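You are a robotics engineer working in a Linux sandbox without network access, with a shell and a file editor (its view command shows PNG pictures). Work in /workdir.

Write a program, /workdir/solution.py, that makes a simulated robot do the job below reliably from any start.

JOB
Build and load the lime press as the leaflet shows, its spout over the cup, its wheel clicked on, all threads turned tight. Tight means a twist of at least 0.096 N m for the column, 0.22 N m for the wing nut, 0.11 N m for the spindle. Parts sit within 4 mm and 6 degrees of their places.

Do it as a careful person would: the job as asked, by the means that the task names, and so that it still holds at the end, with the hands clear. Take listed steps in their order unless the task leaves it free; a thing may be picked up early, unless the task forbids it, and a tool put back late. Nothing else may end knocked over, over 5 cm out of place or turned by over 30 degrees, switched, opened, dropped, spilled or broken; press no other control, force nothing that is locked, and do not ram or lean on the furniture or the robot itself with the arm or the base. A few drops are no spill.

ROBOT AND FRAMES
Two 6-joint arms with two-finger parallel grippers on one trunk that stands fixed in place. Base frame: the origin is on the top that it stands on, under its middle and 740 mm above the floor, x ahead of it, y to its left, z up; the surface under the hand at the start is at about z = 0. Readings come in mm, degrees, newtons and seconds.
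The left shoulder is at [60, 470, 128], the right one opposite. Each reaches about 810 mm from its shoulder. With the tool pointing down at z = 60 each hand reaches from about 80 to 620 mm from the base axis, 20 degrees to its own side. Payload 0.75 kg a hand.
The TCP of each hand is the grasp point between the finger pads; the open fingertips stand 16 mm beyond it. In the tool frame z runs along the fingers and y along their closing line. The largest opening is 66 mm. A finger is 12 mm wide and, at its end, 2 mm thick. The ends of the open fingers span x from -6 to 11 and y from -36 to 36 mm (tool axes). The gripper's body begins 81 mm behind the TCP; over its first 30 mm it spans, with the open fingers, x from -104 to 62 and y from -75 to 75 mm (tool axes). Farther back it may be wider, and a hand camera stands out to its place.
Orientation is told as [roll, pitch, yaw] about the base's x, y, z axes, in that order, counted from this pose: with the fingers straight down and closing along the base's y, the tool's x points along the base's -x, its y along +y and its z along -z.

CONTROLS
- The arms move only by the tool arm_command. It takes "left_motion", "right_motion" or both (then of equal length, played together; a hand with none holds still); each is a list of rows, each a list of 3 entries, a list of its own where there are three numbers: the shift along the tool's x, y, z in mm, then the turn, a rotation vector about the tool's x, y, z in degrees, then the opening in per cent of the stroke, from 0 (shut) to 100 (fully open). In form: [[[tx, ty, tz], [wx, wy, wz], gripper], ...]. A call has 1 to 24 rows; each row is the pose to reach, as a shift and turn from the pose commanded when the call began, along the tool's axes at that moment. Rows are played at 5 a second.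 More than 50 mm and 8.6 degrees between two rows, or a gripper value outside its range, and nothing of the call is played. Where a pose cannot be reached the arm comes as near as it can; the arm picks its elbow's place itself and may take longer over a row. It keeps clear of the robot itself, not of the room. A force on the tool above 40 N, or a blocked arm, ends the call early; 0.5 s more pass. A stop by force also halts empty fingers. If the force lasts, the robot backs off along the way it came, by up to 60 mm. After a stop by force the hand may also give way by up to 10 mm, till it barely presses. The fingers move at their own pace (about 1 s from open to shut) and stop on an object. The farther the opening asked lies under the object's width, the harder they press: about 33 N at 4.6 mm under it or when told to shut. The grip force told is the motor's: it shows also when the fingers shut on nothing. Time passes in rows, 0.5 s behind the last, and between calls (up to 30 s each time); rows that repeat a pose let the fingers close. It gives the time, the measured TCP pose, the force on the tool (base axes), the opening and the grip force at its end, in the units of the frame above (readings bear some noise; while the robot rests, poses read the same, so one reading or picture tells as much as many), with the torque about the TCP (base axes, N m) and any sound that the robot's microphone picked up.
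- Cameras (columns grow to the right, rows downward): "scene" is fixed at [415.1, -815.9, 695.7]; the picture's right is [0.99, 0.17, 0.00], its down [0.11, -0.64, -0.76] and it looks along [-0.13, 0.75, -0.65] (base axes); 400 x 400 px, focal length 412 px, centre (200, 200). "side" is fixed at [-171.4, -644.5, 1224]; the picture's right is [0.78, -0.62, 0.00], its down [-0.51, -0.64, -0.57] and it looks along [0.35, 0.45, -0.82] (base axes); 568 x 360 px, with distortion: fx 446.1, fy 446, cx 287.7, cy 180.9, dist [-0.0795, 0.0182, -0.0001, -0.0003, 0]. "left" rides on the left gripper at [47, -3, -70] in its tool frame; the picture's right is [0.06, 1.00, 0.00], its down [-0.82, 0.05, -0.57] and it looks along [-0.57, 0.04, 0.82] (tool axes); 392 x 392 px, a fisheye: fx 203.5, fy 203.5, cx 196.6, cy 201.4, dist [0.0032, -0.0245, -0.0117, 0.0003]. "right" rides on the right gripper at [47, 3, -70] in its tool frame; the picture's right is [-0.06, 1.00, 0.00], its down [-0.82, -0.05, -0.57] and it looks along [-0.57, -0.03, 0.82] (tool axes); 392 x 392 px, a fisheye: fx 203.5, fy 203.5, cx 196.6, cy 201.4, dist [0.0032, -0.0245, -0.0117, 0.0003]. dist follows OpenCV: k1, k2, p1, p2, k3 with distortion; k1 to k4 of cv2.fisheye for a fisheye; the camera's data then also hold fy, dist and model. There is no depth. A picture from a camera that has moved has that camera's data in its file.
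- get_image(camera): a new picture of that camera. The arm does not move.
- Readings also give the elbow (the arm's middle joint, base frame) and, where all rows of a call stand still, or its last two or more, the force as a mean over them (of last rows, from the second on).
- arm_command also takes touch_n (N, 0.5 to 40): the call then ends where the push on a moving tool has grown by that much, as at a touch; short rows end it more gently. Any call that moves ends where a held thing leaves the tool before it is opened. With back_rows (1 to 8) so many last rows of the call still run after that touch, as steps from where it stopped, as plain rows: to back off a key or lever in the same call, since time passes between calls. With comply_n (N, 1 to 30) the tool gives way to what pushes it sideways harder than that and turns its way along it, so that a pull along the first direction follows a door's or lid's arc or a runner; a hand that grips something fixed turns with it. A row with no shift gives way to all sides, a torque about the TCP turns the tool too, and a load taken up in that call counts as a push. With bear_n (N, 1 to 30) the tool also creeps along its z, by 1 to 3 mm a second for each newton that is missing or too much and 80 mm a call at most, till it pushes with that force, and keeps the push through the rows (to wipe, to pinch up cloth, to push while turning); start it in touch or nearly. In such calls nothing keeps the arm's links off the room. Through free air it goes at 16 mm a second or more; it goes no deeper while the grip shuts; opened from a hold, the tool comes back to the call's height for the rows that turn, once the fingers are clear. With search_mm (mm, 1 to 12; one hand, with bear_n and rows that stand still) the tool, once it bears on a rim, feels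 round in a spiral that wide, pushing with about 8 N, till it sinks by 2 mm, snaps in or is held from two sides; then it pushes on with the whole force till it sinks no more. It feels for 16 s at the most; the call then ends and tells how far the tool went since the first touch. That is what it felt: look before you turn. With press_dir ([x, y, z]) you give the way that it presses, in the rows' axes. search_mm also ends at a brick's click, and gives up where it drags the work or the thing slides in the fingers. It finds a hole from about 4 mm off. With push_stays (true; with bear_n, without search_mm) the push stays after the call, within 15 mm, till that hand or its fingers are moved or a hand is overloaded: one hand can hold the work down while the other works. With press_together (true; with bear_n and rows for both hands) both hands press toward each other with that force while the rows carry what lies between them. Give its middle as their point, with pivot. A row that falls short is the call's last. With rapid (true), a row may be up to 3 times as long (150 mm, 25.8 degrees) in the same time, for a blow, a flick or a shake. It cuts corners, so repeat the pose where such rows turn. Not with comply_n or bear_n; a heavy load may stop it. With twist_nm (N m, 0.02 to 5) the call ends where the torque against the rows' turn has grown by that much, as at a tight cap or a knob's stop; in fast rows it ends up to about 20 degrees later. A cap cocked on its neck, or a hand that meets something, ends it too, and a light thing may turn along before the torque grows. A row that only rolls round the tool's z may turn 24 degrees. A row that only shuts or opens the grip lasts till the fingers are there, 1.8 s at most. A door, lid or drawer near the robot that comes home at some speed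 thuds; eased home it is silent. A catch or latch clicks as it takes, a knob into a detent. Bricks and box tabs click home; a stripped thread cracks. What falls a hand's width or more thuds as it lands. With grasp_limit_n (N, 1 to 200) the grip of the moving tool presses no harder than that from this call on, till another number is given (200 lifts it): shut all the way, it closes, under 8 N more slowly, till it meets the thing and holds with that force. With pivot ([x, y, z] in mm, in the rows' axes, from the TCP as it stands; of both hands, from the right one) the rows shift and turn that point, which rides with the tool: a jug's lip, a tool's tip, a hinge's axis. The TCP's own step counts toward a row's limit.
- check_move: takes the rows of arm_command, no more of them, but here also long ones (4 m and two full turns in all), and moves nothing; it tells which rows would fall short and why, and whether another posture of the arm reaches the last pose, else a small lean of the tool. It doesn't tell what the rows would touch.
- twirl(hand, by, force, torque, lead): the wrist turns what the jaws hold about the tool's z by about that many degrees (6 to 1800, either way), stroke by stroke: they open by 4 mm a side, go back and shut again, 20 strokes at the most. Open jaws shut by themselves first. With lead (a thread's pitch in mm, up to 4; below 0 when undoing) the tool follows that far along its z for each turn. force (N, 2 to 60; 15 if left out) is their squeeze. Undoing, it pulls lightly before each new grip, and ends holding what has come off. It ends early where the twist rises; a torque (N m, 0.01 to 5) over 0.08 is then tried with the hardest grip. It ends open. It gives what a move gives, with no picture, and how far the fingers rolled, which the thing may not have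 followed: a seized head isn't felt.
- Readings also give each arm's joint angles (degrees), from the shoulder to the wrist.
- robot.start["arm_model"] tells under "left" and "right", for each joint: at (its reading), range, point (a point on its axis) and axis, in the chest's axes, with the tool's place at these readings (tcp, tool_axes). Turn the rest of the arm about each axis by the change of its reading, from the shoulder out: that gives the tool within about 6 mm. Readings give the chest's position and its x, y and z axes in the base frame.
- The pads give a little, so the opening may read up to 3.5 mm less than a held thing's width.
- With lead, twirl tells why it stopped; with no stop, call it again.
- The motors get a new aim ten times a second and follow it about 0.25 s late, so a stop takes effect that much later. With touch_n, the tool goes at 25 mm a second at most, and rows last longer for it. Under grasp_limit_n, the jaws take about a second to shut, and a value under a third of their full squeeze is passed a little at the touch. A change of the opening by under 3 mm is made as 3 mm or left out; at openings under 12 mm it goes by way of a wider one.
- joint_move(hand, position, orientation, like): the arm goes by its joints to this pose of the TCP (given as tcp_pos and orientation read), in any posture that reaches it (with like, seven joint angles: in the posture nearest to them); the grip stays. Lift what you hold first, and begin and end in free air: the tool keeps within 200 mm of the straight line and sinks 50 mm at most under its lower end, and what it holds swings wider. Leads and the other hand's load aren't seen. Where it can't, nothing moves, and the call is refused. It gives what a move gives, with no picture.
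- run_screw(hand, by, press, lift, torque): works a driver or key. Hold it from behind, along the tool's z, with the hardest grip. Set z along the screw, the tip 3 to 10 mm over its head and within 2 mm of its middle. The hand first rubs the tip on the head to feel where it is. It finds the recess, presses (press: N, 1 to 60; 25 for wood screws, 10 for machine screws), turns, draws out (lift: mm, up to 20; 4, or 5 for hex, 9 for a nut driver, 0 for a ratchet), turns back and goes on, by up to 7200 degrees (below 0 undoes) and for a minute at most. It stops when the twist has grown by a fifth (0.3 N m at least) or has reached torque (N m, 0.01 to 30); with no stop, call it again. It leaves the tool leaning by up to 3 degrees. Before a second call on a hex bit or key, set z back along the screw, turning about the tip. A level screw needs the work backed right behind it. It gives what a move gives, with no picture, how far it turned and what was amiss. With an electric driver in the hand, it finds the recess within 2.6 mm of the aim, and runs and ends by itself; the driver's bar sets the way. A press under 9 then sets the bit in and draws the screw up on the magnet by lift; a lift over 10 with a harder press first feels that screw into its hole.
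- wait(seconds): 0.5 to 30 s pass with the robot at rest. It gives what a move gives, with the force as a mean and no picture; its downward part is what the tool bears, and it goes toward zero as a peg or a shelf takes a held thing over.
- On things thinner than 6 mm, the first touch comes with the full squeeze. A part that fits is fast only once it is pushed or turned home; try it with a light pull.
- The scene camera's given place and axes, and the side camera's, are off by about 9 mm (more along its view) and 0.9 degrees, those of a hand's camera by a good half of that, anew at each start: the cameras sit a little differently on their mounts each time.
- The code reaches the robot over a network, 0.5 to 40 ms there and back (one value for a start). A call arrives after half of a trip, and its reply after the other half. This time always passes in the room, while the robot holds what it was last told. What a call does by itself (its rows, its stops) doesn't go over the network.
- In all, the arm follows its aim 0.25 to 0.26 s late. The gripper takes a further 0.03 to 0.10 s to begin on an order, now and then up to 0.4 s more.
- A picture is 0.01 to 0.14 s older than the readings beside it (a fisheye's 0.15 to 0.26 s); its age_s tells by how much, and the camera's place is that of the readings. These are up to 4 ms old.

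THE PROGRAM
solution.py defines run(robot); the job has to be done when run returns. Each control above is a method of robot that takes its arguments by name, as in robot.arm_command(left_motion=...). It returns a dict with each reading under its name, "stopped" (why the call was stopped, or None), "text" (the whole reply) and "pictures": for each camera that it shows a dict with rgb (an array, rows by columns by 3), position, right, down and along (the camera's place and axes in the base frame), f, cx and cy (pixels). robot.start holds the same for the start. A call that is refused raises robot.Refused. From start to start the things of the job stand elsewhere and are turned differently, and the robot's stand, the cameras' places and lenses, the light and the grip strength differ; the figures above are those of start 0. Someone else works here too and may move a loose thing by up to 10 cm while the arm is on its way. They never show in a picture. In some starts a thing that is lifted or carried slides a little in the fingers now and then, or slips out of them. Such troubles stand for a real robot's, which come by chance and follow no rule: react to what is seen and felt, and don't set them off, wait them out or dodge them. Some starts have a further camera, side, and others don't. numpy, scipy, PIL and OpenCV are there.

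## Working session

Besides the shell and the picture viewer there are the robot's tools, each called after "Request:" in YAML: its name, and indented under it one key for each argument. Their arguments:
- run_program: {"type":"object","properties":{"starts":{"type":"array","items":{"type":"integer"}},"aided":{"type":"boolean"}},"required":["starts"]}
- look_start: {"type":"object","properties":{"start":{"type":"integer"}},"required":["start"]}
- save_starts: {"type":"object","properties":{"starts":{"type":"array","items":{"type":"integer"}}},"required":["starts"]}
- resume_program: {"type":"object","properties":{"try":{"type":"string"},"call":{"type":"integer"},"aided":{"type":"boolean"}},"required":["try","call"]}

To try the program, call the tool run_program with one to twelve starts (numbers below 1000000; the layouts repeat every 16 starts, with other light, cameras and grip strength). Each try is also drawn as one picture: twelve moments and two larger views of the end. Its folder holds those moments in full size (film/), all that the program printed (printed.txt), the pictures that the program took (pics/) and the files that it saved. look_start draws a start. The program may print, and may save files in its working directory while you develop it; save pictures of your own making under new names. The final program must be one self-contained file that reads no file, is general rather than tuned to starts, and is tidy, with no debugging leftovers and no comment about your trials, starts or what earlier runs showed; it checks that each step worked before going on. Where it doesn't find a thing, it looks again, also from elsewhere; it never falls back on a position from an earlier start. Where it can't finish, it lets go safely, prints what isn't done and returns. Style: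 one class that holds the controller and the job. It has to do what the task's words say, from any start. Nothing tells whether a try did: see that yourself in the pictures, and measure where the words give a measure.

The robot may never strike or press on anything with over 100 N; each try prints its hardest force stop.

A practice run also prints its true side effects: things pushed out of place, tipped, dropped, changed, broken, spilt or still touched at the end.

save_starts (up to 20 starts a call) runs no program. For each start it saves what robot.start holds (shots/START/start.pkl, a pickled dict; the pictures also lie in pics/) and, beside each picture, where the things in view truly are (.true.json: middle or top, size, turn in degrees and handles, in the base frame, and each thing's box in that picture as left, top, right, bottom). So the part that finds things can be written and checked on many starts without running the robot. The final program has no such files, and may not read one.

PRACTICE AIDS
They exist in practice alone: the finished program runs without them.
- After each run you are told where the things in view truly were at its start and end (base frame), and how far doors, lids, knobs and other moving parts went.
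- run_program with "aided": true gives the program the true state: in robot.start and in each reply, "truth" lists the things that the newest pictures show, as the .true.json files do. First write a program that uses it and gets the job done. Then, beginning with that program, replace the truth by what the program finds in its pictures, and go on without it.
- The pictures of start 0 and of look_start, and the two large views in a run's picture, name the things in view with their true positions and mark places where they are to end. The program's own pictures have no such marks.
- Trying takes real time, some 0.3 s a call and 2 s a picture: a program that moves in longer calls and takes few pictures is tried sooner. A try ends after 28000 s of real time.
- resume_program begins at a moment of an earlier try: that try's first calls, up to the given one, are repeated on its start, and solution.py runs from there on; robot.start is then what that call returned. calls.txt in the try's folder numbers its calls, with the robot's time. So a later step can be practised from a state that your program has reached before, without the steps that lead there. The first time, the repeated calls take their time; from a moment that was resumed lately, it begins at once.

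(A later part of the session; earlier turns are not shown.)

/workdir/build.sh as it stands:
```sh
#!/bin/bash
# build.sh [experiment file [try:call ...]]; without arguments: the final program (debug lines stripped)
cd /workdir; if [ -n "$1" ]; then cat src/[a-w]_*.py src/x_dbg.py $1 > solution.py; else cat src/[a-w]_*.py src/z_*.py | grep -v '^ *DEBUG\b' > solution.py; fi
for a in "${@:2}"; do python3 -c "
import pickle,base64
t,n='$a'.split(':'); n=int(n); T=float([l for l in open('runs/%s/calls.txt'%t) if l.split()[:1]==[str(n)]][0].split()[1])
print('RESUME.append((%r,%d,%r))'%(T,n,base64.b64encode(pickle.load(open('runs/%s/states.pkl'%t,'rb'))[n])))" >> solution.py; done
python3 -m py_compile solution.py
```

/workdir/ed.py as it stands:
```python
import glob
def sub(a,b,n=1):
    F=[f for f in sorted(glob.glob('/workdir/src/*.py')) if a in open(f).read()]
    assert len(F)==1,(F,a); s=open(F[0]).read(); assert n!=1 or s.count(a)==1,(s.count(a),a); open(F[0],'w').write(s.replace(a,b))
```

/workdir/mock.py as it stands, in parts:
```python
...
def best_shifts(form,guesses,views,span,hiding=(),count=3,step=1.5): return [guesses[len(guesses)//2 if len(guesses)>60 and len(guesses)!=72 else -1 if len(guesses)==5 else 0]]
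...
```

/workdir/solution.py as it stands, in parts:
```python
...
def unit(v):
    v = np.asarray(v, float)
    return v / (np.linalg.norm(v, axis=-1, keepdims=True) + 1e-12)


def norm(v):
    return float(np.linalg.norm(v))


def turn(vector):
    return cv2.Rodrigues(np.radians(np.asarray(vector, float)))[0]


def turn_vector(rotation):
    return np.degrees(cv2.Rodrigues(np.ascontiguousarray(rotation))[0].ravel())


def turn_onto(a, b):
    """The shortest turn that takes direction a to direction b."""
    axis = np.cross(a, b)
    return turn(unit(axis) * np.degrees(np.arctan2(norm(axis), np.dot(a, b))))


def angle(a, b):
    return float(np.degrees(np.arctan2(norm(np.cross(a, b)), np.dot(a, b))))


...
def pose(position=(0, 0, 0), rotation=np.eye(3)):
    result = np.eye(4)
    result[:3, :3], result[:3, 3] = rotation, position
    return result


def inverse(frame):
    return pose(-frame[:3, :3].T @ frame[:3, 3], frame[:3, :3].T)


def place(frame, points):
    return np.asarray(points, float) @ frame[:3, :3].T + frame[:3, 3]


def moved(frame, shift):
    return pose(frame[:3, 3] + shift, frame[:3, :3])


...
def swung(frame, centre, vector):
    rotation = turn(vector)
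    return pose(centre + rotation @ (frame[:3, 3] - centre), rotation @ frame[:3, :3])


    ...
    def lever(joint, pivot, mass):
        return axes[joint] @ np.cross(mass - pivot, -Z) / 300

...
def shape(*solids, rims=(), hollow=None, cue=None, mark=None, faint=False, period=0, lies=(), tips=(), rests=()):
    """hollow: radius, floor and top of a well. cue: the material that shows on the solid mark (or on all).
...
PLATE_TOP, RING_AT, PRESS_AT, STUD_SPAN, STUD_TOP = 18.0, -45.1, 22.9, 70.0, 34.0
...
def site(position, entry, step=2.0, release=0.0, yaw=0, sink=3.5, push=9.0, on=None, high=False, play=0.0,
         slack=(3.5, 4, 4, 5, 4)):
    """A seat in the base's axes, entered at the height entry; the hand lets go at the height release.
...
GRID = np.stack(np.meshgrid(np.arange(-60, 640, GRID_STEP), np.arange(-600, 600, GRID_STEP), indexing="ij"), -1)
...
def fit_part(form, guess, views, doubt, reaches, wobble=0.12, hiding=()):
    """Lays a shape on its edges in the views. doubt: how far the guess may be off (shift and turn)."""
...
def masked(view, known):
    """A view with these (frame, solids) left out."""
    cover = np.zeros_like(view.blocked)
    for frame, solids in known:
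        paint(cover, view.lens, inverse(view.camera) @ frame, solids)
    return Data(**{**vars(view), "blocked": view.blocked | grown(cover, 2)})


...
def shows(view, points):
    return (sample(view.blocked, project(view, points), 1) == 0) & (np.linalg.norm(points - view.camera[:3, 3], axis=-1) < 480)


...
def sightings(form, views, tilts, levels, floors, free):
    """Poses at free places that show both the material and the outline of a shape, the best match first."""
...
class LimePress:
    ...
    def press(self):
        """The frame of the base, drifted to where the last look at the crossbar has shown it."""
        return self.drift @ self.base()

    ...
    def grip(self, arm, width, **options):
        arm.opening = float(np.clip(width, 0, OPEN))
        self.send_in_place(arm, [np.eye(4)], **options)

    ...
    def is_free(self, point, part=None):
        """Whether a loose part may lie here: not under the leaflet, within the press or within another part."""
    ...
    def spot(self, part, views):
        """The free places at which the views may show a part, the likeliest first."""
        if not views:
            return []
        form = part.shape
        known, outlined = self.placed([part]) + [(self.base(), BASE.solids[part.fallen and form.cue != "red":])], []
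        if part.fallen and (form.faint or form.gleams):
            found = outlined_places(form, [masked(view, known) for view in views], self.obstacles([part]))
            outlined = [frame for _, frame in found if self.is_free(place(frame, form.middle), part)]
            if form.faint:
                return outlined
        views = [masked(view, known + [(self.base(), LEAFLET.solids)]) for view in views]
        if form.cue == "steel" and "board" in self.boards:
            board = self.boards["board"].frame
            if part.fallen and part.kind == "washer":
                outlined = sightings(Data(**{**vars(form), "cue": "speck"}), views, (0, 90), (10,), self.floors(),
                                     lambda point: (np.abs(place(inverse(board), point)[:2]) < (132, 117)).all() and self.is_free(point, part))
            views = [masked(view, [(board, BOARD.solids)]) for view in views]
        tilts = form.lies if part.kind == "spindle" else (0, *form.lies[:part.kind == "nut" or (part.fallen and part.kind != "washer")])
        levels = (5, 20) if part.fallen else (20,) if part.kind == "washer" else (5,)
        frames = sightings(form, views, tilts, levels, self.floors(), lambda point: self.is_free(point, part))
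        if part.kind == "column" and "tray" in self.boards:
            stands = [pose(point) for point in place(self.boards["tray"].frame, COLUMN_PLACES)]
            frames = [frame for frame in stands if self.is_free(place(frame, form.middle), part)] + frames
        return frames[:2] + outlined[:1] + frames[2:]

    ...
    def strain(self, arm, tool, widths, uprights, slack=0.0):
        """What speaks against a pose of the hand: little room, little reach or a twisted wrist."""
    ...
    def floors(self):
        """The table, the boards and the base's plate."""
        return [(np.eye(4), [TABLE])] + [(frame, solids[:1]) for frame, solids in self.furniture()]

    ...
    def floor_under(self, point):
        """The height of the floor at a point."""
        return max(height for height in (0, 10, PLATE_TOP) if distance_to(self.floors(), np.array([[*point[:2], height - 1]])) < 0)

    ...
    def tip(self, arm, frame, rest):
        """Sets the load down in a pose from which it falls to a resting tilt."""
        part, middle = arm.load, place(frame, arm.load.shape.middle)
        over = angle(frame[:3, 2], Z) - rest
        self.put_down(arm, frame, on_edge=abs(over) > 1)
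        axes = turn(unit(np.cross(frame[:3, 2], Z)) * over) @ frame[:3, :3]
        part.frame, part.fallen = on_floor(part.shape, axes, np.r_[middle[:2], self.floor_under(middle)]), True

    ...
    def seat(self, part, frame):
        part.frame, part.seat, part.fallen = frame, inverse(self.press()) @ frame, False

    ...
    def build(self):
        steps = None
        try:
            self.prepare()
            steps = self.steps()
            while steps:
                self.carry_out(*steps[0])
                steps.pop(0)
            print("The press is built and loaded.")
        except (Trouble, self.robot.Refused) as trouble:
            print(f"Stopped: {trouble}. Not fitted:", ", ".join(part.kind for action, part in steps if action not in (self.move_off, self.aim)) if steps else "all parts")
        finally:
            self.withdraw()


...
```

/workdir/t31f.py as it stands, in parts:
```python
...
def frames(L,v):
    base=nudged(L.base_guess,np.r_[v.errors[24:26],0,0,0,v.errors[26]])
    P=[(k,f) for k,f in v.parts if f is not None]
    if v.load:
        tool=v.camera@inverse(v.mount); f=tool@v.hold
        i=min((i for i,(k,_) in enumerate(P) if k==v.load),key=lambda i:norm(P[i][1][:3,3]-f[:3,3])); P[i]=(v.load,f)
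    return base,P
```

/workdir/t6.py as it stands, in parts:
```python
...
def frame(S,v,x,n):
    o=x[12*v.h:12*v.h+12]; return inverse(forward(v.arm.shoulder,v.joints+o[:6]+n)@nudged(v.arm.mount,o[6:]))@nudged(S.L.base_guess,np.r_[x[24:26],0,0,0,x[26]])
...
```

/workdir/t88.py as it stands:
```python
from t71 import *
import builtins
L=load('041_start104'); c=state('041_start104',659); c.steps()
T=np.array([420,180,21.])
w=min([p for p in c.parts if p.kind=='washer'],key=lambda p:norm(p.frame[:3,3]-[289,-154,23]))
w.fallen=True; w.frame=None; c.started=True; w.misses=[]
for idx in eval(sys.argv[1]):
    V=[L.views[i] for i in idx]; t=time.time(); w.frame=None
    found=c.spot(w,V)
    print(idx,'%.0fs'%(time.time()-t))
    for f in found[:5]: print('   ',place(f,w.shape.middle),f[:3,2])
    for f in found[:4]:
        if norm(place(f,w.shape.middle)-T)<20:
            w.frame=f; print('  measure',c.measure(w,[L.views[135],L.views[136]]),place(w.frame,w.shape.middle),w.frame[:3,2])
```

```bash
cd /workdir; cp -r src src_042; ./build.sh; wc solution.py; python3 lint.py solution.py | grep -v "bad call shape"; grep -n "DEBUG\|pickle\|open(\|truth" solution.py; awk 'length>130{print FILENAME":"NR": "length}' solution.py | wc -l; awk 'length>130{print NR": "$0}' solution.py; sed -n 1,40p solution.py; grep -n "#" solution.py | grep -v -- "-----"
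```

```text
  2642  17659 144467 solution.py
unused local index in fit
unused local side in wing
unused local at in crossbar_with
unused local point in grips
unused local width in grips
unused local depth in grips
unused local squeeze in grips
unused local leans in grips
unused local gap in grips
unused local cost in grips
unused local awkward in grips
unused local side in grips
unused local low in grips
unused local spacing in lattice
unused local edges in fit_part
unused local frame in frames_of
unused local score in search_base
unused local score in best_shifts
unused local wobble in refit
unused local doubt in refit
unused local frame in fit_spout
unused local floors in lying_steel
unused local tilt in lying_steel
unused local middle in lying_steel
unused local frame in spun
unused local even in rest_near
unused local point in rest_anyhow
unused local point in lambda
unused local free in find_patch
unused local labels in find_patch
unused local templates in outlined_places
unused local blur in outlined_places
unused local blurred in outlined_places
unused local self in paced
unused local arm in paced
unused local joints_at in paced
unused local without in placed
unused local self in clearance
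unused local self in raised
unused local self in span
unused local frames in find_route
unused local self in facing
unused local self in camera
unused local eye in lambda
unused local shift in look_round
unused local self in viewpoint
unused local showing in take_stock
unused local known in spot
unused local self in off_floor
unused local sunk in best_grip
unused local self in way_out
unused local self in offset
unused local self in turns_of
unused local self in hold_at
unused local uprights in hover
unused local self in over
unused local self in to_go
unused globals ['STUD_TOP', 'run']
dup []
unused methods ['__init__']
clash set()
22
687:                     past |= (np.hypot(*at_top[:, :2].T) < radius) & (np.hypot(*local[:, :2].T) < radius) & (local[:, 2] > floor - 3)
782:                  for guess in best_shifts(form, guesses, [masked(view, hiding) for view in views], (span, span, 0), count=2, step=3)]
848:         even = swung(frame, middle, turn_vector(turn_onto(frame[:3, 0], unit(frame[:3, 0] * [1, 1, 0])))) if form.period else frame
1004:     rims = [[(side * body.high[0], z) for side, z in zip((-1, 1, 1, -1), np.repeat([body.low[2], body.high[2]], 2))] for body in form.solids]
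1018:     tilts = np.where(chance.random(count) < 0.1, np.radians(chance.choice([0.5, *form.lies], count)), np.arccos(chance.uniform(lowest, 1, count)))
1075:     wanted = np.any([shows(view, np.dstack([GRID, heights + 20])) for view in views], 0) & (heights < 150) & (np.abs(GRID[..., 1]) < 560)
1097:         if all(norm(place(other, form.middle) - middle) > 25 or (near is not None and other[:3, 2] @ axis < 0) for _, other in found):
1212:         part.hints = [frame for frame, near in ((self.goal(part), 60), (part.source, 150)) if norm((frame[:3, 3] - middle)[:2]) < near]
1354:                 route = [ends[0], *(np.clip(q + chance.normal(0, chance.choice([0, 3, 8]), 6), *JOINT_LIMITS) for q in bends), ends[1]]
1562:                                      lambda point: (np.abs(place(inverse(board), point)[:2]) < (132, 117)).all() and self.is_free(point, part))
1564:         tilts = form.lies if part.kind == "spindle" else (0, *form.lies[:part.kind == "nut" or (part.fallen and part.kind != "washer")])
1680:         poor = result.count < dict(washer=25).get(part.kind, 40 * (form.height > 30)) or result.support < (0.35 if form.gleams else 0.4 if form.faint else 0.42) or colour < needed
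1721:         return max(height for height in (0, 10, PLATE_TOP) if distance_to(self.floors(), np.array([[*point[:2], height - 1]])) < 0)
1786:         return self.strain(arm, moved(tool, Z * 2), [grip.width + 4], uprights, slack) + 5 * max(0.0, 1 - spare) + 0.4 * max(0.0, 20 - spare)
1939:                 cost += 40 * (self.floor_under(middle + way * 40) != floor) - 3 * min(rooms[-1], 20) + (then.cost if then else 150)
2010:         self.tip(arm, frame, part.shape.lies[0] if part.shape.lies and angle(frame[:3, 2], Z) > max(part.shape.tips[:1] or [5]) else 0)
2018:         doubt = axes @ lever @ np.diag([1.5, 0.5, 2] + ([2, 4, 2] if part.kind == "nut" else [0.7, 2, 0.7])) ** 2 @ lever.T @ axes.T
2024:             guesses = [tool @ moved(swung(arm.hold, place(arm.hold, arm.grip.point), Y * pitch), [x, 0, z]) for x, z, pitch in slips]
2025:             fits = [fit_part(part.shape, guess, [view], doubt, (5, 3, 2)) for guess in best_shifts(part.shape, guesses, [view], (0, 0, 0))]
2244:         self.seat(part, self.press() @ moved(site.at, offset + Z * rise) @ pose(rotation=turn(Z * yaw * (part.kind != "crossbar"))))
2544:             *((self.load, lime, site([PRESS_AT, 0, 125.2 - drop], drop, release=drop, on=basket, play=9, slack=(10, 14, 7, 25, 0)))
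2636:             print(f"Stopped: {trouble}. Not fitted:", ", ".join(part.kind for action, part in steps if action not in (self.move_off, self.aim)) if steps else "all parts")
"""Builds and loads the lime press with two arms, guided by the hand cameras."""
import contextlib
import itertools
from types import SimpleNamespace as Data

import cv2
import numpy as np
from scipy.spatial import ConvexHull

HANDS = ("left", "right")
OPEN = 66.0
X, Y, Z = np.eye(3)


# ---------------------------------------------------------------- poses (4 x 4, mm, degrees)

def unit(v):
    v = np.asarray(v, float)
    return v / (np.linalg.norm(v, axis=-1, keepdims=True) + 1e-12)


def norm(v):
    return float(np.linalg.norm(v))


def turn(vector):
    return cv2.Rodrigues(np.radians(np.asarray(vector, float)))[0]


def turn_vector(rotation):
    return np.degrees(cv2.Rodrigues(np.ascontiguousarray(rotation))[0].ravel())


def turn_onto(a, b):
    """The shortest turn that takes direction a to direction b."""
    axis = np.cross(a, b)
    return turn(unit(axis) * np.degrees(np.arctan2(norm(axis), np.dot(a, b))))


def angle(a, b):
484:# How far those parts that are prone to it may slide (mm) and swivel (degrees) between the pads.
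613:# How a threaded part is held (height on it, depth of the fingertips, shift along the pads, width, the widths that
614:# tell a good hold, opening, squeeze, the arm's longest stretch), its pitch, how far it is pressed down while its thread
615:# takes, the rise of torque that tells the end of its thread and the torque, over the wrist's friction, that is tight.
```

```bash
cd /workdir; cp solution.py /tmp/before.py; cat > /tmp/e.py <<'EOF'
import sys,glob; sys.path.insert(0,'/workdir')
from ed import sub
def br(start, at, anchor=None, extra=0):
    """break the line that holds start before the text at; indent to just after the innermost open bracket"""
    F=[f for f in sorted(glob.glob('/workdir/src/*.py')) if start in open(f).read()]; assert len(F)==1,start
    L=open(F[0]).read().split('\n'); I=[i for i,l in enumerate(L) if start in l and not l.lstrip().startswith('DEBUG')]; assert len(I)==1,start
    l=L[I[0]]; k=l.index(at); st=[]
    for j,ch in enumerate(l[:k]):
        if ch in '([{': st.append(j)
        elif ch in ')]}': st.pop()
    ind=st[-1]+1 if st else len(l)-len(l.lstrip())
    L[I[0]:I[0]+1]=[l[:k].rstrip(),' '*(ind+extra)+l[k:]]; open(F[0],'w').write('\n'.join(L))
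sub("past |= (np.hypot(*at_top[:, :2].T) < radius) & (np.hypot(*local[:, :2].T) < radius) & (local[:, 2] > floor - 3)","past |= ((np.hypot(*at_top[:, :2].T) < radius) & (np.hypot(*local[:, :2].T) < radius) & (local[:, 2] > floor - 3))")
br("past |= ((np.hypot","& (local[:, 2] > floor - 3)")
br("for guess in best_shifts(form, guesses, [masked(view, hiding)","count=2")
sub("even = swung(frame, middle, turn_vector(turn_onto(frame[:3, 0], unit(frame[:3, 0] * [1, 1, 0])))) if form.period else frame","even = (swung(frame, middle, turn_vector(turn_onto(frame[:3, 0], unit(frame[:3, 0] * [1, 1, 0])))) if form.period else frame)")
br("even = (swung(","if form.period")
br("rims = [[(side * body.high[0], z)","for body in form.solids")
br("tilts = np.where(chance.random(count)","np.arccos(")
sub("wanted = np.any([shows(view, np.dstack([GRID, heights + 20])) for view in views], 0) & (heights < 150) & (np.abs(GRID[..., 1]) < 560)","wanted = (np.any([shows(view, np.dstack([GRID, heights + 20])) for view in views], 0) & (heights < 150) & (np.abs(GRID[..., 1]) < 560))")
br("wanted = (np.any(","& (heights < 150)")
br("if all(norm(place(other, form.middle) - middle) > 25","for _, other in found")
br("part.hints = [frame for frame, near","if norm((frame")
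br("route = [ends[0], *(np.clip(q + chance","ends[1]]")
sub("""                outlined = sightings(Data(**{**vars(form), "cue": "speck"}), views, (0, 90), (10,), self.floors(),
                                     lambda point: (np.abs(place(inverse(board), point)[:2]) < (132, 117)).all() and self.is_free(point, part))
""","""                guesses = sightings(Data(**{**vars(form), "cue": "speck"}), views, (0, 90), (10,), self.floors(), on_board)
""")
sub('''        if not views:
            return []
        form = part.shape
        known, outlined = self''','''        def free(point):
            return self.is_free(point, part)

        def on_board(point):
            return (np.abs(place(inverse(board), point)[:2]) < (132, 117)).all() and free(point)

        if not views:
            return []
        form = part.shape
        known, guesses = self''')
sub('''            outlined = [frame for _, frame in found if self.is_free(place(frame, form.middle), part)]
            if form.faint:
                return outlined
''','''            guesses = [frame for _, frame in found if free(place(frame, form.middle))]
            if form.faint:
                return guesses
''')
sub("self.floors(), lambda point: self.is_free(point, part))","self.floors(), free)")
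sub("if self.is_free(place(frame, form.middle), part)] + frames","if free(place(frame, form.middle))] + frames")
sub("frames[:2] + outlined[:1] + frames[2:]","frames[:2] + guesses[:1] + frames[2:]")
sub('''        tilts = form.lies if part.kind == "spindle" else (0, *form.lies[:part.kind == "nut" or (part.fallen and part.kind != "washer")])
''','''        toppled = part.kind == "nut" or (part.fallen and part.kind != "washer")
        tilts = form.lies if part.kind == "spindle" else (0, *form.lies[:toppled])
''')
sub('''poor = result.count < dict(washer=25).get(part.kind, 40 * (form.height > 30)) or result.support < (0.35 if form.gleams else 0.4 if form.faint else 0.42) or colour < needed''','''poor = (result.count < dict(washer=25).get(part.kind, 40 * (form.height > 30)) or colour < needed
                or result.support < (0.35 if form.gleams else 0.4 if form.faint else 0.42))''')
br("return max(height for height in (0, 10, PLATE_TOP)","if distance_to")
sub("return self.strain(arm, moved(tool, Z * 2), [grip.width + 4], uprights, slack) + 5 * max(0.0, 1 - spare) + 0.4 * max(0.0, 20 - spare)","return (self.strain(arm, moved(tool, Z * 2), [grip.width + 4], uprights, slack) + 5 * max(0.0, 1 - spare) + 0.4 * max(0.0, 20 - spare))")
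br("return (self.strain(arm, moved(tool, Z * 2)","+ 5 * max")
sub("cost += 40 * (self.floor_under(middle + way * 40) != floor) - 3 * min(rooms[-1], 20) + (then.cost if then else 150)","cost += (40 * (self.floor_under(middle + way * 40) != floor) - 3 * min(rooms[-1], 20) + (then.cost if then else 150))")
br("cost += (40 * (self.floor_under","+ (then.cost")
sub("""        self.tip(arm, frame, part.shape.lies[0] if part.shape.lies and angle(frame[:3, 2], Z) > max(part.shape.tips[:1] or [5]) else 0)
""","""        topples = part.shape.lies and angle(frame[:3, 2], Z) > max(part.shape.tips[:1] or [5])
        self.tip(arm, frame, part.shape.lies[0] if topples else 0)
""")
sub("""        doubt = axes @ lever @ np.diag([1.5, 0.5, 2] + ([2, 4, 2] if part.kind == "nut" else [0.7, 2, 0.7])) ** 2 @ lever.T @ axes.T
""","""        spread = np.diag([1.5, 0.5, 2] + ([2, 4, 2] if part.kind == "nut" else [0.7, 2, 0.7]))
        doubt = axes @ lever @ spread ** 2 @ lever.T @ axes.T
""")
br("guesses = [tool @ moved(swung(arm.hold","for x, z, pitch")
br("fits = [fit_part(part.shape, guess, [view], doubt","for guess in")
sub("""        self.seat(part, self.press() @ moved(site.at, offset + Z * rise) @ pose(rotation=turn(Z * yaw * (part.kind != "crossbar"))))
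""","""        spin = pose(rotation=turn(Z * yaw * (part.kind != "crossbar")))
        self.seat(part, self.press() @ moved(site.at, offset + Z * rise) @ spin)
""")
br("*((self.load, lime, site(","slack=(10")
sub('''            print(f"Stopped: {trouble}. Not fitted:", ", ".join(part.kind for action, part in steps if action not in (self.move_off, self.aim)) if steps else "all parts")
''','''            left = [part.kind for action, part in steps if action not in (self.move_off, self.aim)]
            print(f"Stopped: {trouble}. Not fitted: {', '.join(left) or 'all parts'}.")
''')
sub("        steps = None\n","        steps = []\n")
EOF
python3 /tmp/e.py && ./build.sh && awk 'length>130{print NR": "$0}' solution.py; python3 - <<'EOF'
import ast,difflib
a,b=(ast.unparse(ast.parse(open(f).read())).split('\n') for f in ('/tmp/before.py','/workdir/solution.py'))
print('\n'.join(l[:200] for l in difflib.unified_diff(a,b,lineterm='',n=0) if not l.startswith('@@')))
EOF
python3 lint.py solution.py | grep -v "unused local\|bad call shape"; (timeout 200 python3 mock.py 3 0.02 1 2>&1 | tail -5) & (timeout 200 python3 mock.py 7 0.05 2 2>&1 | tail -5) & python3 t88.py "[range(153,161)]" | tail -3; wait
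```

```text
--- 
+++ 
+
+        def free(point):
+            return self.is_free(point, part)
+
+        def on_board(point):
+            return (np.abs(place(inverse(board), point)[:2]) < (132, 117)).all() and free(point)
-        known, outlined = (self.placed([part]) + [(self.base(), BASE.solids[part.fallen and form.cue != 'red':])], [])
+        known, guesses = (self.placed([part]) + [(self.base(), BASE.solids[part.fallen and form.cue != 'red':])], [])
-            outlined = [frame for _, frame in found if self.is_free(place(frame, form.middle), part)]
+            guesses = [frame for _, frame in found if free(place(frame, form.middle))]
-                return outlined
+                return guesses
-                outlined = sightings(Data(**{**vars(form), 'cue': 'speck'}), views, (0, 90), (10,), self.floors(), lambda point: (np.abs(place(inverse(board), point)[:2]) < (132, 117)).all() and self
+                guesses = sightings(Data(**{**vars(form), 'cue': 'speck'}), views, (0, 90), (10,), self.floors(), on_board)
-        tilts = form.lies if part.kind == 'spindle' else (0, *form.lies[:part.kind == 'nut' or (part.fallen and part.kind != 'washer')])
+        toppled = part.kind == 'nut' or (part.fallen and part.kind != 'washer')
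+        tilts = form.lies if part.kind == 'spindle' else (0, *form.lies[:toppled])
-        frames = sightings(form, views, tilts, levels, self.floors(), lambda point: self.is_free(point, part))
+        frames = sightings(form, views, tilts, levels, self.floors(), free)
-            frames = [frame for frame in stands if self.is_free(place(frame, form.middle), part)] + frames
-        return frames[:2] + outlined[:1] + frames[2:]
+            frames = [frame for frame in stands if free(place(frame, form.middle))] + frames
+        return frames[:2] + guesses[:1] + frames[2:]
-        poor = result.count < dict(washer=25).get(part.kind, 40 * (form.height > 30)) or result.support < (0.35 if form.gleams else 0.4 if form.faint else 0.42) or colour < needed
+        poor = result.count < dict(washer=25).get(part.kind, 40 * (form.height > 30)) or colour < needed or result.support < (0.35 if form.gleams else 0.4 if form.faint else 0.42)
-        self.tip(arm, frame, part.shape.lies[0] if part.shape.lies and angle(frame[:3, 2], Z) > max(part.shape.tips[:1] or [5]) else 0)
+        topples = part.shape.lies and angle(frame[:3, 2], Z) > max(part.shape.tips[:1] or [5])
+        self.tip(arm, frame, part.shape.lies[0] if topples else 0)
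-        doubt = axes @ lever @ np.diag([1.5, 0.5, 2] + ([2, 4, 2] if part.kind == 'nut' else [0.7, 2, 0.7])) ** 2 @ lever.T @ axes.T
+        spread = np.diag([1.5, 0.5, 2] + ([2, 4, 2] if part.kind == 'nut' else [0.7, 2, 0.7]))
+        doubt = axes @ lever @ spread ** 2 @ lever.T @ axes.T
-        self.seat(part, self.press() @ moved(site.at, offset + Z * rise) @ pose(rotation=turn(Z * yaw * (part.kind != 'crossbar'))))
+        spin = pose(rotation=turn(Z * yaw * (part.kind != 'crossbar')))
+        self.seat(part, self.press() @ moved(site.at, offset + Z * rise) @ spin)
-        steps = None
+        steps = []
-            print(f'Stopped: {trouble}. Not fitted:', ', '.join((part.kind for action, part in steps if action not in (self.move_off, self.aim))) if steps else 'all parts')
+            left = [part.kind for action, part in steps if action not in (self.move_off, self.aim)]
+            print(f"Stopped: {trouble}. Not fitted: {', '.join(left) or 'all parts'}.")
unused globals ['STUD_TOP', 'run']
dup []
unused methods ['__init__']
clash set()
    [289.66 -26.52  14.21] [0.01 0.02 1.  ]
  measure washer [415.48 179.69  22.29] [0.08, 1.0, 0.01] support 0.58 colour 1.00 n 46
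  measure True [415.48 179.69  22.29] [0.08 1.   0.01]
The press is built and loaded.
calls 780 29s
the washer is not in the fingers.
the nut is not in the fingers.
the press is not where it was.
The press is built and loaded.
calls 865 43s
```

```bash
cd /workdir; rm -rf src_043; cp -r src src_043; cp solution.py solution_043.py; md5sum solution.py
```

```text
82a1c4dc8d387be8a2012d0122d72e8e  solution.py
```

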